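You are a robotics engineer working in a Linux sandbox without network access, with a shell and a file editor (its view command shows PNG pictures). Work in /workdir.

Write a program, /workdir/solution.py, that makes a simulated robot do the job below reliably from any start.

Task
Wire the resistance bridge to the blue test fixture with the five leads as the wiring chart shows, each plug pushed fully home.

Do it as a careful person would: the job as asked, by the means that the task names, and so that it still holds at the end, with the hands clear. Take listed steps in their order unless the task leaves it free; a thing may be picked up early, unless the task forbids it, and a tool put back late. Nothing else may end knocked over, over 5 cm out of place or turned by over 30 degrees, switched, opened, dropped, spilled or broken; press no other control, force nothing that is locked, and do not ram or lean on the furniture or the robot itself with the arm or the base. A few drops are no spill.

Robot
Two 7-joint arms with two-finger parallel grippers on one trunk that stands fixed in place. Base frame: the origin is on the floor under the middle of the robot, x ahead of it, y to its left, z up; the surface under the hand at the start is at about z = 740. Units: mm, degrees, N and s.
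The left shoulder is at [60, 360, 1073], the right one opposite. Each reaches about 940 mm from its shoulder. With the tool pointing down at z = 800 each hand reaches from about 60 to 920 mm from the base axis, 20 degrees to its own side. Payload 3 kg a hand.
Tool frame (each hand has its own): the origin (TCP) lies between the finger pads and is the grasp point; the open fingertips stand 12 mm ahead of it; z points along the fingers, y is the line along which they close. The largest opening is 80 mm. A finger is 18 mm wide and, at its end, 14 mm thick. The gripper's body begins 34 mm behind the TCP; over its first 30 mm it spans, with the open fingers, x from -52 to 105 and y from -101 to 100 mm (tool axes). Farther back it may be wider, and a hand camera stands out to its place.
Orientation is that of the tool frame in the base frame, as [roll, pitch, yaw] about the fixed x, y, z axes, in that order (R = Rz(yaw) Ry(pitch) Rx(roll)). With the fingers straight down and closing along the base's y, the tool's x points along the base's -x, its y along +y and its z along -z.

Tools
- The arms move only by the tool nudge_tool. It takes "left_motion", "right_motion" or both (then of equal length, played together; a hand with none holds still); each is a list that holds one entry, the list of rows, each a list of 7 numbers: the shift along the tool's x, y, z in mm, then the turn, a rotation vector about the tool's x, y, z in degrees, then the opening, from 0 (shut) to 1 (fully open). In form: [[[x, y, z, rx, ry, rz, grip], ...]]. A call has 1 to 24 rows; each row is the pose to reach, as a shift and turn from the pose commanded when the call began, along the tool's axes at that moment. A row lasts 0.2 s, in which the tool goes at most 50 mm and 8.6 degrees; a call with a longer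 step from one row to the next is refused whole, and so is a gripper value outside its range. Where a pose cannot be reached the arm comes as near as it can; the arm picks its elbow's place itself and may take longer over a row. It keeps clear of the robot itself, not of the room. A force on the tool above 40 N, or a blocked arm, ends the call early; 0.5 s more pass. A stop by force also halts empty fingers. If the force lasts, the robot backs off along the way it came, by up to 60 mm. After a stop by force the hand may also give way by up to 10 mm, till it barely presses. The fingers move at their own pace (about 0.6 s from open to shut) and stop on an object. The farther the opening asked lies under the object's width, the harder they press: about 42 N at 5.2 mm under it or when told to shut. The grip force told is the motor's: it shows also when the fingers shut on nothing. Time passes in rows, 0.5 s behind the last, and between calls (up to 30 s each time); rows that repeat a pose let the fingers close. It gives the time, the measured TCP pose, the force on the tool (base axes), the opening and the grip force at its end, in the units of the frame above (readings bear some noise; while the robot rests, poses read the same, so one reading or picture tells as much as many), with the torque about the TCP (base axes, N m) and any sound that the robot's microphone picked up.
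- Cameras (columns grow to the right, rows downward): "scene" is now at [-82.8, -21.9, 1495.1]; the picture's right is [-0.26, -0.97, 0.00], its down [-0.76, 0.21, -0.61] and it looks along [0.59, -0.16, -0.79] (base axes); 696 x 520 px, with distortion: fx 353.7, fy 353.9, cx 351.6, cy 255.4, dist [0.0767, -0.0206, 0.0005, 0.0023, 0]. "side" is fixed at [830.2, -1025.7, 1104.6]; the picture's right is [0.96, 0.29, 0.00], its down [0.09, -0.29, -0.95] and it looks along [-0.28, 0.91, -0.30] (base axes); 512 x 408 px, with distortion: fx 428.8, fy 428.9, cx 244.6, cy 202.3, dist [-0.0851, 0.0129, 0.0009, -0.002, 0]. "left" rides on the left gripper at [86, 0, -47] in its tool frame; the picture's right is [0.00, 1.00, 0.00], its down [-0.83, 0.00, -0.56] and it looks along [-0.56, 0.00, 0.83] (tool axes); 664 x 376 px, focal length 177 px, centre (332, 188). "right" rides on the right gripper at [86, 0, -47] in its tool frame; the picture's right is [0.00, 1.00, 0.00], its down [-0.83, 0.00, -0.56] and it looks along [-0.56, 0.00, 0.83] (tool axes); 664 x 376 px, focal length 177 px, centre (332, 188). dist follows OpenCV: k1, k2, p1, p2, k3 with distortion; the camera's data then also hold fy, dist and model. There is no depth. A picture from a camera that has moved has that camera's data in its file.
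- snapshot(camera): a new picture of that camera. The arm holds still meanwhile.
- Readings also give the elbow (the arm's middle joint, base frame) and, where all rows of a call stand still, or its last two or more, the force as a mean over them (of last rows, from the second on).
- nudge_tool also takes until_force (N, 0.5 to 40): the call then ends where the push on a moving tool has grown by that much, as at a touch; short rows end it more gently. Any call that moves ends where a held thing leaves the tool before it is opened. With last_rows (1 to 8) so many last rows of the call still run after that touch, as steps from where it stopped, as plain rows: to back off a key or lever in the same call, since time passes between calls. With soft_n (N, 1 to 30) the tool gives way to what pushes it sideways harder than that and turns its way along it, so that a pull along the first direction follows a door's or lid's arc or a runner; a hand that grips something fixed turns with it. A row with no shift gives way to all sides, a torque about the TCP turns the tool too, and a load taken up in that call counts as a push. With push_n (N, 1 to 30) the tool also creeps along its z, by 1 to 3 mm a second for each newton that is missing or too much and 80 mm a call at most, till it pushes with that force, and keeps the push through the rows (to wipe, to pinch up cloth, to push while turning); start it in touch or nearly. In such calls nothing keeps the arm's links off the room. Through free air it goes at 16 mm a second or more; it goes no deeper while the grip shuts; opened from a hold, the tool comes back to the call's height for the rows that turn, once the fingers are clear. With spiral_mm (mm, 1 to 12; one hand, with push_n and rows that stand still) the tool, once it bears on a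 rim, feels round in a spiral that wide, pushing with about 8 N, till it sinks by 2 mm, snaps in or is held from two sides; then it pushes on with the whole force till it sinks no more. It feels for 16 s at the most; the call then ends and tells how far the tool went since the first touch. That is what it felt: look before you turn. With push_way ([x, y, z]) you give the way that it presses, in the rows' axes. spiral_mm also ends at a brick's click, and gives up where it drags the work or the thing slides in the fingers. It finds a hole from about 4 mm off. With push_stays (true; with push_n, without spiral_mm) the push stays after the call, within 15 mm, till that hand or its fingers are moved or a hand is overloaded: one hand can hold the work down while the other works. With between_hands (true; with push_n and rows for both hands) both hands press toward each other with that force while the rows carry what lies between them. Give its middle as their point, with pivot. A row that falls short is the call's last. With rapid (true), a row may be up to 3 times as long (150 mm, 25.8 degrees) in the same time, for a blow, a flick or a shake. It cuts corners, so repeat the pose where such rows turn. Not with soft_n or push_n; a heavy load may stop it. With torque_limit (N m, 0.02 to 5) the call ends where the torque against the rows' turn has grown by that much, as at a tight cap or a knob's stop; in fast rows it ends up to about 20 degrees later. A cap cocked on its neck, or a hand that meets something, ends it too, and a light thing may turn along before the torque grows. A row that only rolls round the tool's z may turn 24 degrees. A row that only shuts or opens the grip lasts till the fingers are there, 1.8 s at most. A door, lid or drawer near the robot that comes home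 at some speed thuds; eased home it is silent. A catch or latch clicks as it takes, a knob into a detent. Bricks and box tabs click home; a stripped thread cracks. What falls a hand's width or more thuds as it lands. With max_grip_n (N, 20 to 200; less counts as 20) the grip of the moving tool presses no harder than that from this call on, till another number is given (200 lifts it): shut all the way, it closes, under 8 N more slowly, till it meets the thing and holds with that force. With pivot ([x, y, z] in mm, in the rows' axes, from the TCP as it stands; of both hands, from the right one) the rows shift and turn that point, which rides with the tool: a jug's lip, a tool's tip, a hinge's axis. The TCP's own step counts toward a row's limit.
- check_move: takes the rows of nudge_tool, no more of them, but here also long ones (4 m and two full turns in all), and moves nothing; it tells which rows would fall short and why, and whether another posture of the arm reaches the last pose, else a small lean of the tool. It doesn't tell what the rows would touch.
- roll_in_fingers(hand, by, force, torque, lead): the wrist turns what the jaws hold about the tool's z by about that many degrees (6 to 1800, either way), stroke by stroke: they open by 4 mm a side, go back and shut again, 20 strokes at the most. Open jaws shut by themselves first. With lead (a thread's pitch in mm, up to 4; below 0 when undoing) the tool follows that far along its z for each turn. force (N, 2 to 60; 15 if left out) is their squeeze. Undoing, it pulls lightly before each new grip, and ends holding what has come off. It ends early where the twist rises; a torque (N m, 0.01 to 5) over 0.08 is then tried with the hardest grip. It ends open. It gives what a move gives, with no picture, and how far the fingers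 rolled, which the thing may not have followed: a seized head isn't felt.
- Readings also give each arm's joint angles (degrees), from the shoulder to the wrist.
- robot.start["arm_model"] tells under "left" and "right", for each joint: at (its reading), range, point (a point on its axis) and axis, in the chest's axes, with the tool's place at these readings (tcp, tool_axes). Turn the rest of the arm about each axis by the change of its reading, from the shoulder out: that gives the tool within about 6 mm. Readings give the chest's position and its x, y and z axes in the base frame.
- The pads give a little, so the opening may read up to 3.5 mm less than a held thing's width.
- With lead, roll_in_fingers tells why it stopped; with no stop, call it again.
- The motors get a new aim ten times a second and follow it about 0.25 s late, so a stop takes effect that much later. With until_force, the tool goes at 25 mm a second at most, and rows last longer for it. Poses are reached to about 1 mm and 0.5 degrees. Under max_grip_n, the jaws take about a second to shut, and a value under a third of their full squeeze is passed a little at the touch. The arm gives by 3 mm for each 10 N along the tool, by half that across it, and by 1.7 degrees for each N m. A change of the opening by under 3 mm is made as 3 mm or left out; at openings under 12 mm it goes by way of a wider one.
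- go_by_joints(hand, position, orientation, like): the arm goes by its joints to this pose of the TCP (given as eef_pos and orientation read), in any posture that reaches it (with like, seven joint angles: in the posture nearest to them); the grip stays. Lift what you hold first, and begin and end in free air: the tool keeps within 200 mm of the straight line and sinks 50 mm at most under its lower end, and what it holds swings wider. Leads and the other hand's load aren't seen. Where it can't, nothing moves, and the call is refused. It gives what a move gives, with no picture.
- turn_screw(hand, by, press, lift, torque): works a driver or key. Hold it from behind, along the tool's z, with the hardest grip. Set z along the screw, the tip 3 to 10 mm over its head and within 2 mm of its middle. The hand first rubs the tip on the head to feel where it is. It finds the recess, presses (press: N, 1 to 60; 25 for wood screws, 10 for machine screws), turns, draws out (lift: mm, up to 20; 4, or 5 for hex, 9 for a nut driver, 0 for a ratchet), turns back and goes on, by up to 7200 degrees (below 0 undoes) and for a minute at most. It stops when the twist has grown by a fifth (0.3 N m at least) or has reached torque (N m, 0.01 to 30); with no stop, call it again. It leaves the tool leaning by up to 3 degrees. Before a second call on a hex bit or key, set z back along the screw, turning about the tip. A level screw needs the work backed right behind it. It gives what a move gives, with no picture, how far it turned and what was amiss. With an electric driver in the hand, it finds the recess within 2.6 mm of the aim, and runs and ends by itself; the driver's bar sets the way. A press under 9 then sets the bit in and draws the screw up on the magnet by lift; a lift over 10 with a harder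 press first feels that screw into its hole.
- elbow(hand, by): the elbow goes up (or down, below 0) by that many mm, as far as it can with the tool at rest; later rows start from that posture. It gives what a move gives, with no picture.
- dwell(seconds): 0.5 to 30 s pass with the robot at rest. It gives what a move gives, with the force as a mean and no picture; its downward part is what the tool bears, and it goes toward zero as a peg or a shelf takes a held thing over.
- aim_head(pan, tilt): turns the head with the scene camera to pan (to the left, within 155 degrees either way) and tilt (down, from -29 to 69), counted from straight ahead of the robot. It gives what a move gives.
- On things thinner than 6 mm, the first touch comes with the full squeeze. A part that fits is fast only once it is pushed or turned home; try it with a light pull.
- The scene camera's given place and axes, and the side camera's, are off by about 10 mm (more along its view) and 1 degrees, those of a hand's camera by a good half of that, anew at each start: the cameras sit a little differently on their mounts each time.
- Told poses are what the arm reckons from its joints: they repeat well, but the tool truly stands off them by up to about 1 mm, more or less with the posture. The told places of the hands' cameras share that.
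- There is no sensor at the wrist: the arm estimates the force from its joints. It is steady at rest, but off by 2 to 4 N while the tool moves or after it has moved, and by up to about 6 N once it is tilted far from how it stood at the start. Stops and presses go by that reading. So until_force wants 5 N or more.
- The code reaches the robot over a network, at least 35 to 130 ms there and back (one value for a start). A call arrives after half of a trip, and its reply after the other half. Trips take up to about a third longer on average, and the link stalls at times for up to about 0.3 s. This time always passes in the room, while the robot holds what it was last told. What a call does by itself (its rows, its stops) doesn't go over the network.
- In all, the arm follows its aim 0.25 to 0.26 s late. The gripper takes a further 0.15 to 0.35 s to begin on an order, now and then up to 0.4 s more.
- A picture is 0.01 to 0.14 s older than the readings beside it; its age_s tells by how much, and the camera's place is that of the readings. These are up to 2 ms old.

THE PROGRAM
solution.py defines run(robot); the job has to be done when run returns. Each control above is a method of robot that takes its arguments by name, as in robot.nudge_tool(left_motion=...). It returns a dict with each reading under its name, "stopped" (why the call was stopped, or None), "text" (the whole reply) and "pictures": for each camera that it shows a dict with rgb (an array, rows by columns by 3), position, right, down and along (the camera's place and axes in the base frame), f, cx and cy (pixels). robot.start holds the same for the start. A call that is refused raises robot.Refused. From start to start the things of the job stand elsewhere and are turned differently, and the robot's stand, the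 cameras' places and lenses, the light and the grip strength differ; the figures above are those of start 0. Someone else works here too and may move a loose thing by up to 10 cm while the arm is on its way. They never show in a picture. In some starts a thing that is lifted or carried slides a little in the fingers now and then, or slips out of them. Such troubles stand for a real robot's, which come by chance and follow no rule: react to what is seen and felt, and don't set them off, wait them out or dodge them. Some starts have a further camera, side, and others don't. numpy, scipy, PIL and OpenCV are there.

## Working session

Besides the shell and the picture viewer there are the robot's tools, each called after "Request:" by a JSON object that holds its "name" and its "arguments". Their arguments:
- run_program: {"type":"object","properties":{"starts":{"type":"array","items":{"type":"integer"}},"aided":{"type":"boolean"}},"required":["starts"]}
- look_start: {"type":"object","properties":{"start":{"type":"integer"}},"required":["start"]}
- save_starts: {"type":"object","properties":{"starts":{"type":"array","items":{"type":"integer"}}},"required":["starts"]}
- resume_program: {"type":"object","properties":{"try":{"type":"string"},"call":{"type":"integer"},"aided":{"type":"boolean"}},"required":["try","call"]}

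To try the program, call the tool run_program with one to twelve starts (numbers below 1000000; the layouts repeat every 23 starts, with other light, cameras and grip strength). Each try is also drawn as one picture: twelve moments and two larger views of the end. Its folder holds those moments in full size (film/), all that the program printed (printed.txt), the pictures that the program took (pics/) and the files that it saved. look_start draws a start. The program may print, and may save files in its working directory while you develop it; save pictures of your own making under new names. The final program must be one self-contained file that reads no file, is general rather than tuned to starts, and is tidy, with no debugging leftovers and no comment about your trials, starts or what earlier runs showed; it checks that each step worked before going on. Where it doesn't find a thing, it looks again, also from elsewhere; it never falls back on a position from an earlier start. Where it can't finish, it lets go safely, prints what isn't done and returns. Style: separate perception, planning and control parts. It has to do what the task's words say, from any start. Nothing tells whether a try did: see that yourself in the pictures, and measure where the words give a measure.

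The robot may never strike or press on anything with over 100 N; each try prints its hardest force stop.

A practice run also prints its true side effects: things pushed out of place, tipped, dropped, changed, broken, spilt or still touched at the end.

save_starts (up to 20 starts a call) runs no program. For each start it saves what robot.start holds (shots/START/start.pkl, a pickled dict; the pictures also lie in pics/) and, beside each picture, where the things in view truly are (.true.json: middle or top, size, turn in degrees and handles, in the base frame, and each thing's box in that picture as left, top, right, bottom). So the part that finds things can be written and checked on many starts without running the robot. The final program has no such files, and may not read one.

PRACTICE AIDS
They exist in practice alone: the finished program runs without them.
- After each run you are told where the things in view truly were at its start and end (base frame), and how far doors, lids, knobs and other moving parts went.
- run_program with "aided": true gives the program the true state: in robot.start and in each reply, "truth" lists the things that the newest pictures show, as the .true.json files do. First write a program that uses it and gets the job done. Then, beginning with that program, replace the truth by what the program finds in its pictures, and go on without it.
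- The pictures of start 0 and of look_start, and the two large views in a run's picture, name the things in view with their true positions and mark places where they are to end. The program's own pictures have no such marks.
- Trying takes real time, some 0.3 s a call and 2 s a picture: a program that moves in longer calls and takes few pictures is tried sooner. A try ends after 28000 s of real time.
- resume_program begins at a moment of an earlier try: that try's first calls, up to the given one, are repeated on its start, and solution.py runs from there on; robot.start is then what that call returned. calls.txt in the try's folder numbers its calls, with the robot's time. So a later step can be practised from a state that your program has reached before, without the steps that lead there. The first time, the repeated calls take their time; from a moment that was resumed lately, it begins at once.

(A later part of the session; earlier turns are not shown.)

```bash
cd /workdir && cat src/h_plan.py src/m_arm.py
```

```text
# =============================================================================
# Planning: room and reach
# =============================================================================

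SHOULDER = np.array([60.0, -360.0, 1073.0])
ARM_SPAN, WRIST_OFFSET, HAND_LENGTH = 708.0, 88.0, 210.0
UPPER_ARM, FOREARM, FOREARM_KINK = 326.6, 392.8, 12.1
ELBOW_SWING = 60.0      # inwards from straight up, which keeps the wrist from flipping over
ROLL_RANGE, LEAST_BEND, LEAST_ELBOW_HEADING = (-209.0, 119.0), 15.0, 18.0
TRAVEL_HEIGHT = 122.0
RELEASE_OPENING = 24.0
FINGER_THICKNESS = 14.0
HOME_DEPTH = 16.5

# The parts of the hand, each an outline in the tool's (x, z) with a half width along y.
HAND_PARTS = (
    ([(-32, -100), (-32, -64), (-26, -34), (26, -34), (32, -64), (32, -100)], 101),
    ([(-25, -44), (-52, -44), (-52, -82)], 16),
    ([(25, -88), (69, -58), (86, -47), (106, -64), (87, -80)], 22),
    ([(-52, -190), (-52, -90), (52, -90), (52, -190)], 52),
)
HAND_POINTS = np.array([(x, y, z) for outline, half in HAND_PARTS for a, b in zip(outline, outline[1:])
                        for x, z in np.linspace(a, b, int(np.hypot(*np.subtract(a, b)) / 10) + 2)
                        for y in np.linspace(-half, half, half // 6 + 2)])


def finger_points(opening):
    return np.array([(x, side * (opening / 2 + share * (FINGER_THICKNESS + 0.45 * (12 - z))), z)
                     for x in (-9, 9) for z in (12, 0, -12, -24) for side in (-1, 1) for share in (0, 0.5, 1)])


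def touch_height(lean):
    """The TCP's height over the table when the fingertips touch it."""
    return 12.0 * np.cos(np.radians(lean)) + 9.0 * abs(np.sin(np.radians(lean)))


def spare_reach(pose):
    """How much further the arm could stretch in this pose."""
    z = pose.axes[:, 2]
    span = pose.position - HAND_LENGTH * z - SHOULDER
    return ARM_SPAN - np.hypot(np.linalg.norm(np.cross(span, z)) - WRIST_OFFSET, span @ z)


def posture(pose):
    """The elbow's place, the wrist's bend and the hand's roll in this pose, with the elbow swung inwards."""
    x, y, z = pose.axes.T
    flange, swing = pose.position - HAND_LENGTH * z, np.radians(ELBOW_SWING)
    forearm = direction(heading_of(flange - SHOULDER) - 30.0)
    for _ in range(5):
        offset = unit(forearm - (forearm @ z) * z)
        wrist = flange - WRIST_OFFSET * offset
        span, along = min(np.linalg.norm(wrist - SHOULDER), ARM_SPAN), unit(wrist - SHOULDER)
        out = np.cos(swing) * unit(UP - along[2] * along) + np.sin(swing) * direction(heading_of(along) + 90.0)
        angle = np.arccos((span ** 2 + FOREARM ** 2 - UPPER_ARM ** 2) / (2 * span * FOREARM))
        elbow = wrist - FOREARM * (np.cos(angle) * along - np.sin(angle) * out)
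        angle += np.radians(FOREARM_KINK)
        forearm = np.cos(angle) * along - np.sin(angle) * out
    level = heading_of(forearm) - pose.heading
    roll = level + wrap(np.degrees(np.arctan2(offset @ y, -offset @ x)) - level)
    return elbow, np.degrees(np.arccos(forearm @ z)), roll


def joints_allow(pose):
    elbow, bend, roll = posture(pose)
    return (heading_of(elbow - SHOULDER) > LEAST_ELBOW_HEADING and bend > LEAST_BEND
            and ROLL_RANGE[0] + 12 < roll < ROLL_RANGE[1] - 12)


def has_room(bench, pose, opening, margin=2.5):
    """Whether the hand can come down to this pose without meeting a box, a seated plug or the table."""
    if min(spare_reach(pose), spare_reach(pose.shifted(40 * UP)) + 5) < margin - 2.5:
        return False
    body = pose.position + HAND_POINTS @ pose.axes.T
    if body[:, 2].min() < bench.table + 7.5:
        return False
    points = np.concatenate([body, pose.position + finger_points(opening) @ pose.axes.T])
    points = points[points[:, 2] < bench.table + 110 + margin]
    return (all(box.distance(points).min() > margin for box in bench.boxes())
            and all(plug.distance(points).min() > margin - 2 for plug in bench.seated_plugs(bottom=0))
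            and joints_allow(pose))


def within_reach(pose):
    """The pose, drawn towards the shoulder as far as the arm needs."""
    while spare_reach(pose) < 0:
        pose = pose.shifted(5.0 * unit((SHOULDER - pose.position) * [1, 1, 0]))
    return pose


# =============================================================================
# Planning: what to do with a lead
# =============================================================================

INSERT, SHIFT, RAKE = "insert", "shift", "rake"
INSERT_LEANS = {BRIDGE: (26.0,), FIXTURE: (26.0, 17.0, 9.0)}
LANDING_AREA = ((-165.0, -225.0), (440.0, -100.0))


@dataclass
class Action:
    """Fingers come down at a pose.  They then insert the plug, or shift or rake the lead to the end pose."""
    kind: str
    pose: Pose
    opening: float
    cost: float
    behind: float = 0.0
    end: Pose = None
    plug: Plug = None


class Planner:
    """Finds the best next action for one end of a lead.

    A plug that can't be taken as its socket needs is first brought into the open: the lead is
    lifted there by any part that the fingers can get at, or raked there with the fingertips.
    """

    def __init__(self, bench, top, colour, box, tried):
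        self.bench, self.top, self.colour, self.box, self.tried = bench, top, colour, box, tried
        self.clutter = lead_clutter(top, colour)

    def on_table(self, place, heading, lean):
        return Pose(np.array([*place[:2], self.bench.table + touch_height(lean)]), unwound(heading), lean)

    def crowding(self, places, headings, along, half_width):
        """The area of other leads in rectangles at these places, in units of a finger on a cable."""
        ahead, aside = (grid.ravel() for grid in np.meshgrid(np.arange(along[0], along[1] + 0.1, 2.0),
                                                             np.arange(-half_width, half_width + 0.1, 2.0)))
        angles = np.radians(np.atleast_1d(headings))[:, None]
        offsets = np.stack([ahead * np.cos(angles) - aside * np.sin(angles),
                            ahead * np.sin(angles) + aside * np.cos(angles), 0 * angles * ahead], axis=-1)
        return self.top.value(self.clutter, np.reshape(places, (-1, 1, 3)) + offsets).sum(axis=1) * 4.0 / 90.0

    def grasp(self, kind, place, heading, skew, lean, thickness, play, cost, behind):
        """A grasp whose fingers turn the lead by the skew as they shut."""
        opening = (thickness + 17 * abs(np.sin(np.radians(skew)))) / np.cos(np.radians(skew)) + 2 * play
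        pose = self.on_table(place, heading + skew, lean)
        cost += abs(skew) / 30 + (skew / 30) ** 2 + self.awkwardness(kind, pose)
        crowding = self.crowding(pose.position, pose.heading, (-10, 12), opening / 2 + FINGER_THICKNESS + 1)[0]
        cost += (3.0 if kind == INSERT else 2.0) * crowding
        return Action(kind, pose, max(opening, 16.0), cost, behind)

    def awkwardness(self, kind, pose):
        """The cost of a wrist near its stop, and of trying again what hasn't helped."""
        cost = max(0.0, abs(pose.heading - WRIST_MIDDLE) - 140) / 30
        for old in self.tried:
            turn = abs(wrap(2 * (pose.heading - old.pose.heading))) / 2
            if np.linalg.norm((pose.position - old.pose.position)[:2]) < 12 and turn < 35:
                cost += 1.5 if old.kind == kind and turn < 8 else 0.7
        return cost

    def cheapest(self, actions, limit):
        for action in sorted(actions, key=lambda action: action.cost):
            if action.cost < limit and has_room(self.bench, action.pose, action.opening):
                yield action

    def insertion(self, plug, limit):
        """The best grasp from which the plug can go straight into its socket."""
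        action = next(self.cheapest([
            self.grasp(INSERT, plug.along(-behind), plug.heading, skew, lean - plug.dip, 2 * PLUG_RADIUS, play,
                       abs(behind - 10) / 10 + (26 - lean) / 60 + (6 - play) / 8, behind)
            for behind in (10, 7, 13) for skew in range(-30, 31, 10) for lean in INSERT_LEANS[self.box]
            for play in (6, 3.5)], limit), None)
        return action and replace(action, plug=plug)

    def stations(self, plug, cable):
        """Places along the lead: place, heading towards its end, distance behind the plug, thickness."""
        if plug:
            yield plug.along(20), plug.heading, -20, 4.0
            for behind in (-5, 2, 10):
                yield plug.along(-behind), plug.heading, behind, 2 * PLUG_RADIUS
        shown = shows_at(self.top, self.colour, cable)
        for k in range(1, len(cable) - 1, 2):
            if shown[k - 1:k + 2].all():
                yield cable[k], heading_of(cable[k - 1] - cable[k + 1]), 10 * k - PLUG_END, 4.0

    def shift(self, plug, cable, limit):
        """The best way to lift the lead's end and lay it down in the open."""
        actions = [self.grasp(SHIFT, place, heading + flip, skew, lean, thickness, 4.5,
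                              2.0 + abs(lean) / 60 + max(behind - 10, 0) / 40 + (thickness < 5), behind)
                   for place, heading, behind, thickness in self.stations(plug, cable)
                   for flip in (0, 180) for skew in range(-45, 46, 15)
                   for lean in ((-46, -35, -24, -12, 0, 12, 26) if behind < 30 else (-25, 0, 20))]
        for action in itertools.islice(self.cheapest(actions, limit), 6):
            action.end, cost = self.landing(action, cable)
            if action.end and action.cost + cost < limit:
                action.cost += cost
                return action
        return None

    def landing(self, action, cable):
        """Where to set down a held lead so that its plug can then be taken, and at what cost."""
        grip, stub = action.pose, min(action.behind, 140.0)
        anchor = cable[min(int(action.behind / 10) + 20, len(cable) - 1)]
        flip = 180.0 * (direction(grip.heading) @ (grip.position - anchor) < 0)
        grid = np.array(list(itertools.product(*(np.arange(a, b + 1, 8.0) for a, b in zip(*LANDING_AREA)),
                                               (-20.0, 0.0, 20.0))))
        plugs = self.bench.frame.point(grid[:, :1], grid[:, 1:2], PLUG_RADIUS)
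        headings = heading_of((plugs - anchor).T) + grid[:, 2]
        grips = plugs - stub * direction(headings)
        stretch = np.linalg.norm(grips - anchor, axis=1) - np.linalg.norm(grip.position - anchor)
        costs = ((stretch / 50) ** 2 + np.linalg.norm(grips - grip.position, axis=1) / 150 + abs(grid[:, 2]) / 50)
        near = np.argsort(costs)[:700]
        costs[near] += (0.5 * self.crowding(plugs[near], headings[near], (-24, 28), 12)
                        + 0.8 * self.crowding(plugs[near], headings[near], (-24, 6), 30))
        for k in near[np.argsort(costs[near])][:250]:
            end = self.on_table(grips[k], headings[k] + flip, grip.lean)
            later = self.on_table(plugs[k] - 10 * direction(headings[k]), headings[k], INSERT_LEANS[BRIDGE][0])
            if (abs(end.heading - grip.heading) < 100 and has_room(self.bench, end, RELEASE_OPENING)
                    and has_room(self.bench, later, RELEASE_OPENING, margin=12.0)):
                return end, costs[k]
        return None, np.inf

    def rake(self, plug, cable, limit):
        """The best stroke that draws the lead away from the boxes."""
        frame, actions = self.bench.frame, []
        for place, heading, behind, thickness in self.stations(plug, cable):
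            for slant, (flip, lean), goal in itertools.product(range(-30, 31, 15), ((0, 26), (180, -46)),
                                                               (-85, -110, -135)):
                way = direction(frame.heading + 180 + slant)
                across = abs(way @ direction(heading + 90))
                length = (frame.local(place)[1] - goal) / np.cos(np.radians(slant))
                if across < 0.7 or length < 35 or behind < -10:
                    continue
                gap = 3 + thickness * (0.5 + abs(lean) / 90) + 20 * np.sqrt(1 - across ** 2) / across
                pose = self.on_table(place - gap * way, frame.heading + slant + flip, lean)
                cost = (4.0 + abs(behind - 10) / 50 + 0.7 * (thickness < 5) + abs(slant) / 40 + (goal + 135) / 50
                        + self.awkwardness(RAKE, pose)
                        + 2.0 * self.crowding(pose.position, heading_of(way), (-8, 4), 22)[0]
                        + 0.4 * self.crowding(pose.position, heading_of(way), (0, gap + length + 6), 30)[0])
                actions.append(Action(RAKE, pose, 14.0, cost, behind, pose.shifted((gap + length) * way)))
        return next((action for action in self.cheapest(actions, limit) if all(
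            has_room(self.bench, action.pose.towards(action.end, share), action.opening)
            for share in (0.25, 0.5, 1.0))), None)

    def best(self, plug, cable, limit, may_insert=True):
        """The cheapest action of any kind.  The plug is None if only its cable shows."""
        action = self.insertion(plug, limit) if plug and may_insert else None
        for search in (self.shift, self.rake):
            action = search(plug, cable, action.cost if action else limit) or action
        return action


def hooked_behind(bench, plug):
    """The box and side (-1 or 1) of the foot behind which a plug's cable passes under a box, or None."""
    for box, side in ((BRIDGE, -1), (FIXTURE, 1)):
        middle, back = bench.panels[box].local([plug.middle, plug.along(-1.0)])
        distance, closing = side * middle[0] - FOOT[0], side * (middle - back)[0]
        if 20 < distance < 120 and closing > 0.5 and middle[1] + (back - middle)[1] * distance / closing > FOOT[1]:
            return box, side
    return None


def would_box_in(bench, box, index, place):
    """Whether a plug in this socket would keep the hand from a loose plug at that place."""
    right, inward, _ = bench.panels[box].local(place)
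    return abs(right - (index - 2) * SOCKET_PITCH) < 100 and inward > -85


def working_order(wiring):
    """(colour, box, socket) from the inner sockets outwards, so no cable hangs before a free socket."""
    ends = [(colour, box, sockets[box]) for colour, sockets in wiring.items() for box in (BRIDGE, FIXTURE)]
    return sorted(ends, key=lambda end: (4 - end[2] if end[1] == BRIDGE else end[2], end[1]))

# =============================================================================
# Control: one arm
# =============================================================================

class Arm:
    """Moves one arm through poses, and keeps its latest readings."""

    MAX_POSES, MAX_ROWS, MAX_STEP, MAX_TURN = 18, 24, 48.0, 8.2
    FULL_OPENING = 80.0
    POSTURE = [-55.0, -60.0, 75.0, 135.0, 60.0, 75.0, -25.0]

    def __init__(self, robot, side):
        self.robot, self.side = robot, side
        self.reply = robot.start
        self.opening = self.FULL_OPENING
        self.snapped = False

    def reading(self, name):
        return np.array(self.reply[f"{self.side}_{name}"], float)

    @property
    def position(self):
        return self.reading("eef_pos")

    @property
    def width(self):
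        return float(self.reading("width"))

    @property
    def force(self):
        return self.reading("ft_force")

    @property
    def axes(self):
        return Rotation.from_euler("xyz", self.reading("orientation"), degrees=True).as_matrix()

    @property
    def pose(self):
        axes = self.axes
        heading = unwound(heading_of(axes[:, 1]) - 90.0)
        return Pose(self.position, heading, np.degrees(np.arctan2(-axes[2, 0], -axes[2, 2])))

    def rows_to(self, poses):
        """The rows that lead through these poses, with more between them where a step would be too long."""
        position, axes, moves = self.position, self.axes, [np.zeros(6)]
        for pose in poses:
            move = np.concatenate([(pose.position - position) @ axes,
                                   Rotation.from_matrix(axes.T @ pose.axes).as_rotvec(degrees=True)])
            turn = np.degrees(Rotation.from_matrix(turned(moves[-1][3:]).T @ turned(move[3:])).magnitude())
            count = int(max(np.linalg.norm(move[:3] - moves[-1][:3]) / self.MAX_STEP, turn / self.MAX_TURN)) + 1
            moves += list(np.linspace(moves[-1], move, count + 1)[1:])
        return [[*map(float, move), self.opening / self.FULL_OPENING] for move in moves[1:]]

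    def play(self, rows, **options):
        self.reply = self.robot.nudge_tool(**{f"{self.side}_motion": [rows]}, **options)
        self.snapped |= "snap" in str(self.reply.get("heard"))
        [log('      SHORT', l[-90:], self.reading('joint angles')) for l in self.reply['text'].split('\n') if 'out of reach' in l]
        return self.reply["stopped"] is None

    def nudge(self, shift, rows=2, **options):
        """Shifts the commanded pose, which under load is not the measured one."""
        row = [*map(float, shift @ self.axes), 0.0, 0.0, 0.0, self.opening / self.FULL_OPENING]
        return self.play([row] * rows, **options)

    def tilt(self, angle, about):
        """Adds to the commanded lean, turning about a place."""
        count = int(abs(angle) / 1.2) + 1
        rows = [[0.0, 0.0, 0.0, 0.0, -angle * min((k + 1) / count, 1.0), 0.0, self.opening / self.FULL_OPENING]
                for k in range(count + 1)]
        return self.play(rows, pivot=[*map(float, (about - self.position) @ self.axes)])

    def go(self, *targets, step=35.0, turn=7.0, **options):
        """Moves through the poses, by at most step mm and turn degrees a row; False if stopped or short."""
        path, last = [], self.pose
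        for target in targets:
            angle = np.hypot(target.heading - last.heading, target.lean - last.lean)
            count = int(max(np.linalg.norm(target.position - last.position) / step, angle / turn)) + 1
            poses = [last.towards(target, (k + 1) / count) for k in range(count)]
            path += [within_reach(pose) if angle > 30 else pose for pose in poses[:-1]] + [target]
            last = target
        for part in np.array_split(np.arange(len(path)), -(-len(path) // self.MAX_POSES)):
            if not self.play(self.rows_to([path[k] for k in part])[:self.MAX_ROWS], **options):
                return False
            if not self.is_at(path[part[-1]], distance=15.0, angle=8.0):
                return False
        return True

    def settle(self, target, tolerance=0.6):
        """Corrects the pose until it is within the tolerance."""
        for _ in range(3):
            if np.linalg.norm(self.position - target.position) < tolerance:
                break
            self.go(target)

    def is_at(self, pose, distance=2.5, angle=2.5):
        askew = np.degrees(Rotation.from_matrix(self.axes.T @ pose.axes).magnitude())
        return np.linalg.norm(self.position - pose.position) < distance and askew < angle

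    def take_posture(self):
        """Goes to a high pose by the joints, with the elbow swung inwards."""
        self.reply = self.robot.go_by_joints(hand=self.side, position=[470.0, -280.0, 1070.0],
                                             orientation=[180.0, 0.0, 180.0], like=self.POSTURE)

    def keep_posture(self, lost=False):
        """Brings the elbow back to its swing; the tool stays where it is unless the posture is lost."""
        elbow = posture(self.pose)[0]
        if abs(elbow[2] - self.reading("elbow")[2]) > 20:
            self.reply = self.robot.elbow(hand=self.side, by=float(elbow[2] - self.reading("elbow")[2]))
        joints = self.reading("joint angles")
        if lost or np.linalg.norm(elbow - self.reading("elbow")) > 150 or joints[0] < -150 or joints[5] < 0:
            log('      POSTURE LOST', lost, self.reading('joint angles'), self.reading('elbow') - elbow)
            self.go(within_reach(self.pose.at_height(max(self.position[2], 1000.0))))
            self.take_posture()

    def grip(self, opening):
        self.opening = opening
        self.nudge(np.zeros(3))

    def picture(self):
        return self.robot.snapshot(camera=self.side)["pictures"][self.side]
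```

```bash
cd /workdir && cat src/n_scout.py src/p_hand.py
```

```text
# =============================================================================
# Control: looking
# =============================================================================

CAMERA = np.array([86.0, 0.0, -47.0])
SEARCH_POSES = [Pose(np.array([x, y, NOMINAL_TABLE + 250.0]), heading, 20.0) for x, y, heading in (
    (450, -150, 20), (450, 0, 20), (400, -300, 45), (450, -150, -20), (400, 150, -10), (450, 100, 55))]
LABEL_HEIGHTS = ((49.5, 62.0), (49.0, 64.0))
FRONT_VIEW, FURTHER_VIEWS = (0, -165, 165), ((0, -250, 190), (-100, -220, 180), (100, -220, 180))
PLAIN_MATCH, SURE_MATCH, FAR_MOVE = 0.55, 0.66, 12.0
PLAIN_PLUG = {colour: 0.62 if colour == "black" else 0.5 for colour in COLOURS}


class Scout:
    """Takes the hand's camera round the bench and keeps what is known of it up to date."""

    def __init__(self, arm):
        self.arm, self.mount = arm, Mount()
        self.bench, self.faces = None, []

    def view(self):
        return View(self.arm.picture(), self.mount, self.arm.opening)

    def look(self, frame, place, turn, lean):
        """A picture with the camera at a place in a panel's frame."""
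        heading = unwound(frame.heading + turn)
        pose = within_reach(Pose(frame.point(*place) - hand_axes(heading, lean) @ CAMERA, heading, lean))
        for lost in (False, True):
            self.arm.keep_posture(lost)
            if self.arm.go(pose):
                break
        return self.view()

    def look_down(self, right, inward):
        """A picture of the table around a place in the bench's frame."""
        return self.look(self.bench.frame, (right + 25, min(inward, -45), 185), 90, -10)

    def search(self):
        """Looks about till one picture shows both rows of sockets; gives the bridge's first."""
        for pose in SEARCH_POSES:
            self.arm.go(pose)
            for row in find_panels(self.view(), NOMINAL_TABLE):
                for right in (0, 130, -130):
                    view = self.look(row, (right, -200, 170), 0, 15)
                    panels = find_panels(view, NOMINAL_TABLE)
                    if len(panels) == 2:
                        return view, sorted(panels, key=lambda panel: blueness(view, panel))
        raise Unfinished("the bridge and the fixture weren't found")

    def survey(self):
        """Measures the camera's mount and both panels."""
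        first, panels = self.search()
        between = Panel((panels[0].middle + panels[1].middle) / 2, panels[BRIDGE].heading)
        views = [first, self.look(between, (10, -170, 150), -40, 10), self.look(between, (0, -130, 190), 0, -20),
                 self.look(between, (0, -160, 150), 45, 10)]
        fronts = [self.look(panel, (0, -140, 118), 0, 30) for panel in panels]
        for _ in range(3):
            self.mount, panels, misses = calibrate(views + fronts, panels, self.mount)
        if len(misses) < 20 or np.median(np.abs(misses)) > 0.8:
            raise Unfinished("the sockets couldn't be measured")
        self.bench = Bench(panels[BRIDGE], panels, mat_colour(views[2], between))
        self.faces = [Face(*seen) for seen in zip(fronts, panels, LABEL_HEIGHTS)]

    def chart(self):
        """Reads the wiring chart, from further places if need be."""
        for place in ((130, -40, 380), (70, -60, 400), (190, -60, 400), (130, -120, 330)):
            wiring = read_chart(self.look(self.bench.frame, place, 0, 36), self.bench, self.faces)
            if wiring:
                return wiring
        raise Unfinished("the wiring chart couldn't be read")

    def follow(self, view, box):
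        """Notes where a picture shows a box to stand; gives how far it has moved, or None if it isn't seen."""
        known, face, plugged = self.bench.panels[box], self.faces[box], self.bench.plugged_sockets(box)
        score, panel = face.locate(view, known, 8, plugged)
        if score < SURE_MATCH:
            score, panel = max((score, panel), face.locate(view, known, 110, plugged), key=lambda pair: pair[0])
        aside, inward, _ = known.local(panel.middle)
        log('    follow', box, '%.2f' % score, known.local(panel.middle)[:2], '%.1f' % (panel.heading - known.heading))
        if score < PLAIN_MATCH:
            return None
        if abs(aside) > 1.5 or abs(inward) > 3.0 or abs(panel.heading - known.heading) > 2.0:
            self.bench.panels[box] = panel
        return np.hypot(aside, inward)

    def face_box(self, box):
        """A picture of a box's panel from in front, wherever the box now stands."""
        places = [FRONT_VIEW] + list(FURTHER_VIEWS)
        for _ in range(8):
            view = self.look(self.bench.panels[box], places[0], 0, 20)
            moved = self.follow(view, box)
            if moved is not None and moved < FAR_MOVE and places[0] == FRONT_VIEW:
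                return view
            places = places[1:] + places[:1] if moved is None else [FRONT_VIEW] + list(FURTHER_VIEWS)
        raise Unfinished(f"the {BOX_NAMES[box]} wasn't found again")

    def strip(self, views):
        """The whole strip of table in front of the boxes."""
        return TopView(views, self.bench, (-230, -290), (560, 90), 1.25)

    def overview(self):
        rights = sorted((-130, 60, 250, 440), reverse=self.bench.frame.local(self.arm.position)[0] > 150)
        return self.strip([self.look_down(right, -110) for right in rights])

    def around(self, view, place, reach):
        right, inward, _ = self.bench.frame.local(place)
        return TopView([view], self.bench, (right - reach, max(inward - reach, -320)),
                       (right + reach, inward + reach), 1.0)

    def close_up(self, colour, place):
        """The table around a place, and the plug of this colour that lies there, if any."""
        for _ in range(2):
            top = self.around(self.look_down(*self.bench.frame.local(place)[:2]), place, 125)
            plug = next((plug for plug in find_plugs(top, colour, 1) if plug.score > PLAIN_PLUG[colour]), None)
            if plug is None or np.linalg.norm((plug.middle - place)[:2]) < 50:
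                break
            place = plug.middle
        return top, plug

    def measure(self, top, plug):
        """The plug with its height and dip, from a second picture taken from its side."""
        frame = self.bench.frame
        side = min(direction(plug.heading + 90), direction(plug.heading - 90), key=lambda way: way @ frame.inward)
        right, inward, _ = frame.local(plug.along(-25) + 130 * side)
        view = self.look(frame, (right, inward, 185), plug.heading - frame.heading, -10)
        aside = self.around(view, plug.middle, 70)
        measured = refine_plug([top, aside], plug)
        log('   measure %.2f -> %.2f dip %.1f lift %.1f' % (plug.score, measured.score, measured.dip, measured.middle[2] - plug.middle[2]), (measured.middle - plug.middle)[:2])
        return resting(measured, self.bench.table) if measured.score > 0.8 * plug.score else plug

    def seated(self, box):
        """The colour of the plug in each socket of a box, or None."""
        view = self.face_box(box)
        return [seated_colour(view, self.bench, box, index) for index in range(5)]

# =============================================================================
# Control: handling a lead
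# =============================================================================

PLUG_WIDTHS = (9.5, 13.8)
TOUCH_FORCE, DRAG_FORCE, FIRM_PUSH, HARD_PUSH = 7.0, 14.0, 17.0, 26.0
ROCKING = (0.0, 2.5, -2.5, 5.0, -5.0, 0.0)
ENTERED = 4.0
BOX_LIFT, BOX_STEP = 13.0, 33.0


class Mishap(Exception):
    """A step didn't work, and may be tried again."""


class Hemmed(Mishap):
    """Another lead keeps the fingers from getting a good hold of the plug."""


@dataclass
class Hold:
    """How a plug sits in the hand: its tip in the tool's axes, and the lean at which it is level."""
    tip: np.ndarray
    lean: float


class Handler:
    """Carries out the planner's actions.  Each begins and ends at the travelling height."""

    def __init__(self, arm, scout):
        self.arm, self.scout, self.bench = arm, scout, scout.bench
        self.taken = self.rest_force = None
        self.aim = 0.0      # how far to the right of where they are seen the sockets are felt

    def raised(self, pose):
        return within_reach(pose.at_height(self.bench.table + TRAVEL_HEIGHT))

    def inland(self, pose):
        """The pose, moved in from the front edge of the table."""
        frame = self.bench.frame
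        return pose.shifted(max(0.0, -185.0 - frame.local(pose.position)[1]) * frame.inward)

    def rise(self):
        pose = self.arm.pose
        waypoints = [pose.shifted(40 * UP)] if pose.position[2] < self.bench.table + TRAVEL_HEIGHT - 50 else []
        self.arm.go(*waypoints, self.raised(pose), step=20.0)

    def come_down(self, pose, beyond=3.0):
        """Brings the fingertips down to a pose, or on to what they meet before."""
        hover = pose.shifted(16 * UP)
        if not (self.arm.go(self.raised(pose), pose.at_height(self.bench.table + 80), step=30.0)
                and self.arm.go(hover, step=5.0, until_force=DRAG_FORCE)):
            raise Mishap("the way down is blocked")
        self.arm.settle(hover)
        if not self.arm.is_at(hover):
            raise Mishap("the place is out of reach")
        self.arm.go(pose.shifted(-beyond * UP), step=2.0, until_force=TOUCH_FORCE)
        log('    down', self.arm.position - pose.position, self.arm.force, self.arm.reply['stopped'] is not None, self.arm.reading('joint angles'))

    def release(self):
        self.arm.grip(max(self.arm.opening, RELEASE_OPENING))
        self.taken = None
        self.rise()

    def take(self, action):
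        """Shuts the fingers on a lead."""
        self.arm.opening = action.opening
        self.come_down(action.pose)
        if self.arm.position[2] > action.pose.position[2] + (2.5 if action.kind == INSERT else 8.0):
            raise Hemmed("a finger stands on another lead")
        self.arm.grip(0.0)
        self.taken = self.arm.pose
        log('    took', self.arm.width, self.arm.position - action.pose.position)

    def lay(self, pose):
        """Sets down what the fingers hold."""
        if self.arm.go(self.raised(pose), pose.at_height(self.bench.table + 80), step=20.0):
            self.arm.go(pose.shifted(12 * UP), step=5.0, until_force=DRAG_FORCE)
            self.arm.go(pose, step=3.0, until_force=TOUCH_FORCE)
        self.release()

    def let_go(self):
        """Puts back whatever the fingers still hold, and rises."""
        if self.taken and self.arm.width > 0.5 and self.arm.position[2] > self.taken.position[2] + 10:
            self.rise()
            self.lay(self.inland(self.taken))
        else:
            self.release()

    def shift(self, action):
        self.take(action)
        if self.arm.width < 0.5:
            raise Mishap("the fingers shut on nothing")
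        way = [self.taken.shifted(40 * UP), self.raised(self.inland(self.taken)), self.raised(action.end)]
        if not self.arm.go(*way, step=5.0, until_force=DRAG_FORCE):
            log('    shift stopped', self.arm.reply['stopped'], self.arm.force)
            raise Mishap("the lead is caught, or has slipped")
        self.lay(action.end)

    def rake(self, action):
        self.arm.opening = action.opening
        self.come_down(action.pose)
        end = action.end.at_height(self.arm.position[2] + 0.6)
        free = self.arm.go(end, step=5.0, until_force=DRAG_FORCE)
        log('    raked', self.arm.position - end.position, self.arm.force, self.arm.reply['stopped'])
        self.arm.nudge(3 * unit(action.pose.position - action.end.position) + 3 * UP)
        self.rise()
        if not free:
            raise Mishap("the lead is caught")

    def check_hold(self):
        if not PLUG_WIDTHS[0] < self.arm.width < PLUG_WIDTHS[1]:
            log('    width', self.arm.width, self.arm.reply['stopped'], self.bench.frame.local(self.arm.position))
            raise Mishap("no single plug is between the fingers")

    def at_socket(self, end, hold, depth):
        """The pose in which the held plug's tip is this deep in the end's socket."""
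        panel = self.bench.panels[end.box]
        tip = panel.socket(end.index) + depth * panel.inward + self.aim * panel.right
        return Pose(tip - hand_axes(panel.heading, hold.lean) @ hold.tip, unwound(panel.heading), hold.lean)

    def tip_place(self, end, hold):
        """The held plug's tip against the mouth of the socket: to the right, in, and up."""
        panel = self.bench.panels[end.box]
        mouth = panel.socket(end.index) + self.aim * panel.right
        return panel.local(self.arm.position + self.arm.axes @ hold.tip) - panel.local(mouth)

    def insert(self, action, end):
        """Takes a loose plug to its socket and pushes it home."""
        arm, plug = self.arm, action.plug
        self.take(action)
        self.check_hold()
        taken, shut = self.taken, replace(plug, middle=plug.along(-action.behind), heading=self.taken.heading)
        hold = Hold((shut.along(action.behind + PIN_TIP) - taken.position) @ taken.axes * [1, 0, 1],
                    taken.lean + plug.dip)
        front, lifted = self.raised(self.at_socket(end, hold, -45)), self.raised(self.inland(taken))
        moved = (arm.go(taken.shifted(40 * UP), lifted, step=5.0, until_force=DRAG_FORCE)
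                 and arm.go(Pose(lifted.position, front.heading, front.lean), front, step=25.0))
        self.check_hold()
        if not moved:
            raise Mishap("the lead is caught")
        view = self.scout.view()
        back = arm.position + arm.axes @ hold.tip - (PIN_TIP - BODY_BACK) * direction(front.heading)
        if held_colour(view, self.bench, arm.pose, back) != end.colour:
            raise Mishap("another plug is between the fingers")
        moved = self.scout.follow(view, end.box)
        if moved is None or moved > FAR_MOVE:
            self.scout.face_box(end.box)
        arm.go(self.raised(self.at_socket(end, hold, -30)), step=20.0)
        end.at_socket = True
        if not arm.go(self.at_socket(end, hold, -25).shifted(20 * UP), self.at_socket(end, hold, -9),
                      step=5.0, until_force=DRAG_FORCE):
            raise Mishap("the way to the socket is blocked")
        self.check_hold()
        if not any(self.enter(end, hold, offset) for offset in (0.0, 4.0, -4.0)):
            self.withdraw(end)
            raise Mishap("the pin didn't find the socket")
        self.push_home(end, hold)

    def take_seated(self, end, depth):
        """Takes hold of a plug that is this deep in its socket."""
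        lean, panel = INSERT_LEANS[BRIDGE][0], self.bench.panels[end.box]
        hold = Hold(np.array([PIN_TIP + 10.0, 0.0, PLUG_RADIUS - touch_height(lean)]) @ hand_axes(0.0, lean), lean)
        self.arm.opening = RELEASE_OPENING
        self.come_down(self.at_socket(end, hold, depth), beyond=0.0)
        self.arm.settle(self.at_socket(end, hold, depth), tolerance=0.4)
        self.rest_force, self.arm.snapped = self.arm.force, False
        self.arm.grip(0.0)
        self.check_hold()
        return hold

    def reseat(self, end, depth):
        """Pushes home a plug that is this deep in its socket."""
        hold = self.take_seated(end, depth)
        self.taken = Pose(self.bench.panels[end.box].point((end.index - 2) * SOCKET_PITCH, -130, touch_height(hold.lean)),
                          self.arm.pose.heading, hold.lean)
        self.push_home(end, hold)

    def step_box_back(self, end):
        """Lifts a box's front by a seated plug and sets it down further back, so that its feet step over a cable."""
        arm, panel = self.arm, self.bench.panels[end.box]
        self.take_seated(end, HOME_DEPTH + 1.5)
        start = arm.position
        for shift in (BOX_LIFT * UP, BOX_STEP * panel.inward):
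            ok = arm.go(arm.pose.shifted(shift), step=2.0, until_force=HARD_PUSH)
            log('    step', panel.local(arm.position) - panel.local(start), (arm.force - self.rest_force) @ hand_axes(panel.heading, 0) * [-1, -1, -1], arm.width, arm.reply['stopped'])
            if not ok:
                break
        arm.go(arm.pose.shifted(-BOX_LIFT * UP - 2.0 * panel.inward), step=2.0)
        log('    step', panel.local(arm.position) - panel.local(start), (arm.force - self.rest_force) @ hand_axes(panel.heading, 0) * [-1, -1, -1], arm.width, arm.reply['stopped'])
        self.bench.panels[end.box] = Panel(panel.middle + (arm.position - start) * [1, 1, 0], panel.heading)
        self.release()

    def withdraw(self, end):
        """Draws the plug back from the panel, or leaves it in its socket if that holds it."""
        back = self.arm.pose.shifted(-35 * self.bench.panels[end.box].inward)
        if not self.arm.go(back, step=2.0, until_force=TOUCH_FORCE + 2):
            log('    left in', self.arm.position - back.position)
            self.release()

    def enter(self, end, hold, offset):
        """Feels the pin into the socket, aiming this much above it; whether it went in."""
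        arm, inward = self.arm, self.bench.panels[end.box].inward
        before = self.at_socket(end, hold, -9).shifted(offset * UP)
        arm.settle(before, tolerance=0.4)
        if not arm.is_at(before):
            raise Mishap("the socket is out of reach")
        self.rest_force, arm.snapped = arm.force, False
        arm.go(before.shifted(23 * inward), step=1.5, until_force=TOUCH_FORCE)
        log('    enter', offset, self.tip_place(end, hold), 'aim %.1f' % self.aim, arm.snapped)
        if self.tip_place(end, hold)[1] < ENTERED + 2 and arm.width > PLUG_WIDTHS[0]:
            arm.nudge(np.zeros(3), rows=4, push_n=11.0, spiral_mm=5.0, push_way=[*map(float, inward @ arm.axes)])
            log('    spiral', self.tip_place(end, hold), str(arm.reply['stopped'])[31:50], arm.snapped)
        self.check_hold()
        if self.tip_place(end, hold)[1] < ENTERED and not arm.snapped:
            arm.nudge(-10 * inward)
            return False
        return True

    def push_home(self, end, hold):
        """Pushes an entered plug till it snaps in, and lets go of it.

        A plug that slants in the fingers finds its socket too high or too low, and would wedge.
        So the hand first turns about the pin by as much, and then rocks if need be.
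        """
        arm, panel, tilt = self.arm, self.bench.panels[end.box], 0.0
        aside, _, rise = self.tip_place(end, hold)
        slant = np.degrees(np.clip(rise, -7, 7) / np.linalg.norm(hold.tip)) if abs(rise) > 0.8 else 0.0
        for angle in slant + np.array(ROCKING):
            if not arm.snapped and angle != tilt:
                arm.tilt(angle - tilt, panel.socket(end.index) + 4 * panel.inward)
                log('      rock %.1f' % angle, self.tip_place(end, hold), '%.1f' % arm.pose.lean, 'SNAP' * arm.snapped)
                tilt = angle
            self.press(end, hold, FIRM_PUSH, HOME_DEPTH + 6)
        self.press(end, hold, HARD_PUSH, HOME_DEPTH + 8)
        arm.nudge(-0.2 * max((self.rest_force - arm.force) @ panel.inward - 4, 0) * panel.inward)
        if not arm.snapped:
            self.withdraw(end)
            raise Mishap("the plug didn't go home")
        self.aim += 0.5 * np.clip(aside, -2, 2)
        self.release()

    def press(self, end, hold, force, depth):
        """Pushes in short steps till the plug snaps in, or this force or depth is reached."""
        arm, inward = self.arm, self.bench.panels[end.box].inward
        while (not arm.snapped and (self.rest_force - arm.force) @ inward < force
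               and self.tip_place(end, hold)[1] < depth and arm.nudge(1.2 * inward)):
            log('      push', self.tip_place(end, hold)[[1, 0, 2]], (arm.force - self.rest_force) @ hand_axes(heading_of(inward), 0) * [1, 1, -1], '%.1f' % arm.width, '%.1f %.1f' % (arm.pose.heading - heading_of(inward), arm.pose.lean - hold.lean), 'SNAP' * arm.snapped)
```

```bash
cd /workdir && cat src/q_job.py; cat dbg.py dbg2.py; cat chk.py; cat sl.sh tr.sh
```

```text
# =============================================================================
# Control: the job
# =============================================================================

PARKED = Pose(np.array([180.0, 650.0, 1100.0]), 0.0, 0.0)
MAX_ROUNDS, MAX_SETBACKS, PATIENCE = 80, 12, 3
MAX_RESCUES = 4


@dataclass(eq=False)
class End:
    """One end of a lead, the socket that it is for, and how it has gone so far."""
    colour: str
    box: int
    index: int
    plug: Plug = None
    setbacks: float = 0.0
    rescues: int = 0
    tried: list = field(default_factory=list)
    at_socket: bool = False
    hemmed: bool = False

    def __str__(self):
        return f"the {self.colour} lead to socket {self.index + 1} of the {BOX_NAMES[self.box]}"


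class Job:
    """Works through the ends of the leads, looking again before each action."""

    def __init__(self, robot):
        self.robot, self.arm = robot, Arm(robot, "right")
        self.scout = Scout(self.arm)
        self.bench = self.handler = self.top = None
        self.ends, self.stepped = [], set()

    def prepare(self):
        Arm(self.robot, "left").go(PARKED)
        self.arm.take_posture()
        self.arm.opening = RELEASE_OPENING
        self.scout.survey()
        self.bench, self.handler = self.scout.bench, Handler(self.arm, self.scout)
        self.ends = [End(*end) for end in working_order(self.scout.chart())]

    def is_done(self, end):
        return (end.box, end.index) in self.bench.plugged

    def mark_done(self, end):
        self.bench.plugged[end.box, end.index] = end.colour
        end.at_socket = False

    def open_ends(self):
        return [end for end in self.ends if not self.is_done(end)]

    def partner(self, end):
        return next(other for other in self.ends if other.colour == end.colour and other is not end)

    def find_ends(self):
        """Looks over the table and gives each open end its loose plug, the left one to the bridge."""
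        self.top, frame = self.scout.overview(), self.bench.frame
        for end in self.ends:
            end.plug = None
        for colour in COLOURS:
            ends = sorted((end for end in self.open_ends() if end.colour == colour and not end.at_socket),
                          key=lambda end: end.box)
            plugs = find_plugs(self.top, colour, 5) if ends else []
            plugs = [plug for plug in plugs if plug.score > PLAIN_PLUG[colour] - 0.1]
            plugs = sorted(likeliest_ends(self.top, plugs, len(ends)), key=lambda plug: frame.local(plug.middle)[0])
            if len(plugs) == 1 and len(ends) == 2 and frame.local(plugs[0].middle)[0] > 130:
                ends = ends[1:]
            for end, plug in zip(ends, plugs):
                end.plug = plug

    def cable_of(self, end, plug):
        """The way along an end's cable, from its plug, or else from where it is last seen."""
        if plug:
            return trace_cable(self.top, plug)
        other = self.partner(end)
        if self.is_done(other):
            panel = self.bench.panels[other.box]
            place = panel.point((other.index - 2) * SOCKET_PITCH, -25, PLUG_RADIUS)
            return cable_end(self.top, Plug(end.colour, place, panel.heading))
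        return other.plug and cable_end(self.top, other.plug)

    def plan(self, end, may_insert):
        """Takes a close look at the end's plug, and finds the next action for it."""
        near, plug = self.scout.close_up(end.colour, end.plug.middle) if end.plug else (None, None)
        cable, limit = self.cable_of(end, plug), 9.0 + 2 * end.setbacks
        log('   plug', plug and (self.bench.frame.local(plug.middle)[:2], int(plug.heading), '%.2f' % plug.score))
        if cable is None:
            return None
        top = self.scout.strip(self.top.views + near.views) if near else self.top
        planner = Planner(self.bench, top, end.colour, end.box, end.tried)
        action = planner.best(plug, cable, limit, may_insert)
        if action and action.kind == INSERT:
            action = planner.best(self.scout.measure(near, plug), cable, limit, may_insert)
        return action

    def recover(self, end):
        """Pushes home a plug that has been left in its socket, if it is there."""
        end.at_socket = self.scout.seated(end.box)[end.index] == end.colour
        if end.at_socket:
            log('   reseat')
            self.handler.reseat(end, HOME_DEPTH - 4)
            self.mark_done(end)

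    def advance(self, end, may_insert=True):
        """One action for an end whose plug lies loose."""
        action, end.hemmed = self.plan(end, may_insert and not end.hemmed), False
        if action is None:
            raise Mishap("there is no way to take it just now")
        log('  ', action.kind, '%.1f beh %d hd %d lean %d op %d' % (action.cost, action.behind, action.pose.heading, action.pose.lean, action.opening), self.bench.frame.local(action.pose.position)[:2], action.end and (self.bench.frame.local(action.end.position)[:2], int(action.end.heading)))
        end.tried.append(action)
        if action.kind == INSERT:
            self.handler.insert(action, end)
            self.mark_done(end)
        else:
            (self.handler.shift if action.kind == SHIFT else self.handler.rake)(action)
            end.setbacks += 0.5

    def unhook(self, handle):
        """Steps a box back over a cable, with a seated plug for a handle."""
        self.scout.face_box(handle.box)
        self.handler.step_box_back(handle)
        self.stepped.add(handle.box)
        self.scout.face_box(handle.box)

    def next_step(self, hopeful):
        """The end to work on next, and what to call for it.

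        A lead that is hooked under a box waits till a seated plug can serve to lift the box.  An end
        that gives trouble lets the others go first, and a plug about to be boxed in is first moved.
        """
        for end in hopeful:
            if end.at_socket:
                return end, self.recover
        self.find_ends()
        hooks = {end.colour: hooked_behind(self.bench, end.plug) for end in hopeful
                 if end.plug and hooked_behind(self.bench, end.plug)}
        hooks = {colour: hook for colour, hook in hooks.items() if hook[0] not in self.stepped}
        for (box, side), handle in itertools.product(hooks.values(), self.ends):
            if (handle.box == box and self.is_done(handle) and side * (handle.index - 2) >= 0
                    and handle.setbacks < MAX_SETBACKS):
                log('unhook', hooks)
                return handle, self.unhook
        end = min(hopeful, key=lambda end: (end.colour in hooks, end.setbacks // PATIENCE))
        for other in hopeful:
            if (other is not end and other.plug and other.colour not in hooks and other.rescues < MAX_RESCUES
                    and would_box_in(self.bench, end.box, end.index, other.plug.middle)):
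                log('rescue before', end)
                return other, self.rescue
        return end, self.advance

    def rescue(self, end):
        end.rescues += 1
        self.advance(end, may_insert=False)

    def attempt(self, end, step):
        log(end, 't=%.0f' % self.arm.reply['time_s'])
        try:
            step(end)
        except (Mishap, self.robot.Refused) as mishap:
            print(f"{end}: {mishap}")
            log('   MISHAP', mishap)
            self.handler.let_go()
            end.hemmed = isinstance(mishap, Hemmed)
            end.setbacks += 1

    def inspect(self):
        """Looks at both panels, and forgets the plugs that are no longer in their sockets."""
        for box in (FIXTURE, BRIDGE):
            colours = self.scout.seated(box)
            log('inspect', box, colours)
            for index, colour in enumerate(colours):
                if colour is None:
                    self.bench.plugged.pop((box, index), None)

    def work(self):
        self.prepare()
        for _ in range(MAX_ROUNDS):
            if not self.open_ends():
                self.inspect()
            hopeful = [end for end in self.open_ends() if end.setbacks < MAX_SETBACKS]
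            if not hopeful:
                break
            self.attempt(*self.next_step(hopeful))

    def leave(self):
        """Lets go, and takes the hand up out of the way."""
        if self.handler:
            self.handler.let_go()
            self.arm.go(Pose(self.bench.frame.point(130, -220, 300), unwound(self.bench.frame.heading), 0.0))


def run(robot):
    job = Job(robot)
    try:
        job.work()
    except (Unfinished, robot.Refused) as reason:
        print(f"Not done: {reason}")
    job.leave()
    for end in job.open_ends():
        print(f"Not done: {end}")

# ---- development helpers ----
import pickle,time,sys
LOG=open('log.txt','w')
def log(*a):
    with np.printoptions(precision=1,suppress=True,linewidth=200): print(*a,file=LOG,flush=True)
def truth(r):
    T=r.get('truth',[]); return T['things'] if isinstance(T,dict) else T
def true_plugs(robot,col,cams=('scene',)):
    T=[]
    for c in cams:
        try: T+=[t for t in truth(robot.snapshot(camera=c)) if t not in T]
        except Exception as e: pass
    P=[t for t in T if t['name']==col+' banana plug']; L=[t for t in T if t['name']==col+' test lead']
    out=[]
    for t in P:
        c=np.array(t['centre']); hd=t.get('yaw',0)+90
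        if L:
            e=min(np.array(L[0]['corners']),key=lambda e:np.linalg.norm(e-c))
            if direction(hd)@(c-e)<0: hd+=180
        out.append((c,wrap(hd),t.get('tilt')))
    out.sort(key=lambda a:a[0]@direction(-45))
    return out
PICS=[]
def _picture(self):
    r=self.robot.snapshot(camera=self.side); p=r['pictures'][self.side]
    PICS.append(dict(truth=truth(r),opening=self.opening,t=self.reply['time_s'],by=[sys._getframe(k).f_code.co_name for k in (2,3)],pic={k:(cv2.imencode('.png',v)[1] if k=='rgb' else v) for k,v in p.items()}))
    with open('pics.pkl','ab') as f: pickle.dump(PICS[-1],f)
    return p
Arm.picture=_picture
# ---- development wrappers ----
_survey=Scout.survey
def survey(self):
    _survey(self); pickle.dump((self.mount.turn,self.mount.shift,[(p.middle,p.heading) for p in self.bench.panels],self.bench.white,len(PICS)),open('cal.pkl','wb'))
    log('mount',self.mount.turn,self.mount.shift,[(p.middle,round(float(p.heading),1)) for p in self.bench.panels])
Scout.survey=survey
_attempt=Job.attempt
def attempt(self,end,step):
    LOG.write('#p%d c%d '%(len(PICS),CALLS[0]))
    with open('state.pkl','ab') as f: pickle.dump((len(PICS),CALLS[0],[(p.middle,p.heading) for p in self.bench.panels],dict(self.bench.plugged),self.handler.aim),f)
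    return _attempt(self,end,step)
Job.attempt=attempt
CALLS=[0]
_run=run
class Counted:
    def __init__(s,r): s.r=r
    def __getattr__(s,k):
        v=getattr(s.r,k)
        if k in('start','Refused'): return v
        def f(**kw): CALLS[0]+=1; return v(**kw)
        return f
def run(robot):
    t=time.time(); _run(Counted(robot)); log('END wall %.0f'%(time.time()-t))
_inspect=Job.inspect
def inspect(self):
    _inspect(self)
    for box in (0,1): self.scout.look(self.bench.panels[box],(-35,-45,185),90,-10)
Job.inspect=inspect
from tl import *
NAMES=('resistance bridge','test fixture')
for run in sorted(r for a in sys.argv[1:] for r in glob.glob('runs/'+a+'*')):
    R=pics(run); first={}; last={}; pl={}
    for i,p in enumerate(R):
        for t in p['truth']:
            if t['name'] in NAMES: first.setdefault(t['name'],t); last[t['name']]=t
    s=run[5:]
    for n,name in enumerate(NAMES):
        t=last[name]; P=Panel(np.array([*t['centre'][:2],780.])-75*direction(t['yaw']+90),t['yaw']+90)
        got={}
        for p in R[-4:]:
            for q in p['truth']:
                if 'banana' in q['name']:
                    l=P.local(np.array(q['centre']))
                    if abs(l[0])<100 and l[1]>-40 and l[2]>30: got[int(round(l[0]/42))+2]=(q['name'][:3],l[1])
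        s+=' | d=%2.0f %+3.0f° '%(np.linalg.norm(np.subtract(t['centre'],first[name]['centre'])),t['yaw']-first[name]['yaw'])+' '.join('%s%.0f'%(got[k][0],got[k][1]) if k in got else '???' for k in range(5))
    print(s,open(run+'/log.txt').read().split()[-1])
#!/bin/bash
# short log
grep -vE '^      (push|posture)|^    down' runs/$1/log.txt | cut -c1-110 | sed -E 's/the (.*) lead to socket (.) of the (.).* t=/\1 \3\2 t=/; s/array//g; s/ False//; s/ None//; s/  +/ /g; s/\[ /[/g; s/(took [0-9.]+) \[.* (.*)\]/\1 z\2/; s/it sank and bears a/sank/; s/(rock \S+) \[\S+ (\S+) \S+ ?\] \S+/\1:\2/; s/(measure .*) \[.*/\1/; s/s far as the arm can: //; s/beh 10 //; s/ op [0-9]+//; s/ aim .*//; s/[()]//g' | tr '\n' '|' | sed 's/|#/\n#/g; s/| /|/g; s/ |/|/g'; echo
#!/bin/bash
# tr.sh run '#pNN' : compact push trace
awk -v s="$2 " 'index($0,s)==1{f=1;print;next} /^#/{f=0} f' runs/$1/log.txt | grep -E "^#|push|rock|enter|spiral|took|left|insert|measure" | sed -E 's/\[ +/[/g; s/ +/ /g; s/ \]/]/g; s/ push \[(\S+) \S+ (\S+)\] \[(\S+) (\S+) (\S+)\] .*/\1:\3,\4,\5/; s/(rock \S+) .*/\n\1/' | tr '\n' ' ' | sed 's/ rock/\n  rock/g'; echo
```

```bash
cd /workdir && cat pushes.py; ls runs | tail -30; for r in runs/020*; do echo "$r $(grep -c MISHAP $r/log.txt) $(grep MISHAP $r/log.txt | sed 's/ *MISHAP //' | sort | uniq -c | tr -s ' ' | tr '\n' ';')"; done
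```

```text
import sys,re,numpy as np
np.set_printoptions(precision=1,suppress=True,linewidth=200)
for r in sys.argv[1:]:
    cur=[];name=''
    def flush():
        if cur:
            A=np.array(cur); k=np.argmax(A[:,3])
            print(name,'n',len(A),'first',A[0,:3],'peak at %.1f F'%A[k,0],A[k,3:6],'last',A[-1,:3],A[-1,3:6],A[-1,6:9],'snap' if A[-1,-1] else 'NO'); cur.clear()
    for l in open(f'runs/{r}/log.txt'):
        if l.startswith('      push'): cur.append([float(x) for x in re.findall(r'-?\d+\.\d*',l)]+['SNAP' in l])
        else:
            flush()
            m=re.search(r'the (\w+) lead to socket (\d) of the (.)',l)
            if m: name='%-6s %s%s'%(m[1],m[3],m[2])
    flush(); print()
012_start53
013_start47
014_start47
015_start47
015_start50
015_start53
016_start53
017_start73
017_start76
017_start79
018_start105
018_start109
018_start114
018_start92
018_start95
018_start97
019_start105
019_start109
020_start115
020_start117
020_start118
020_start120
020_start121
020_start123
020_start124
020_start128
020_start129
020_start132
020_start135
020_start137
runs/020_start115 3  2 a finger stands on another lead; 1 there is no way to take it just now;
runs/020_start117 0 
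runs/020_start118 4  3 a finger stands on another lead; 1 the plug didn't go home;
runs/020_start120 8  4 a finger stands on another lead; 2 no single plug is between the fingers; 1 the lead is caught; 1 the lead is caught, or has slipped;
runs/020_start121 2  1 a finger stands on another lead; 1 the lead is caught;
runs/020_start123 4  4 a finger stands on another lead;
runs/020_start124 5  1 the lead is caught; 3 the plug didn't go home; 1 there is no way to take it just now;
runs/020_start128 0 
runs/020_start129 1  1 the lead is caught;
runs/020_start132 2  1 the lead is caught, or has slipped; 1 the plug didn't go home;
runs/020_start135 4  1 a finger stands on another lead; 1 no single plug is between the fingers; 2 the lead is caught;
runs/020_start137 1  1 the lead is caught;
```

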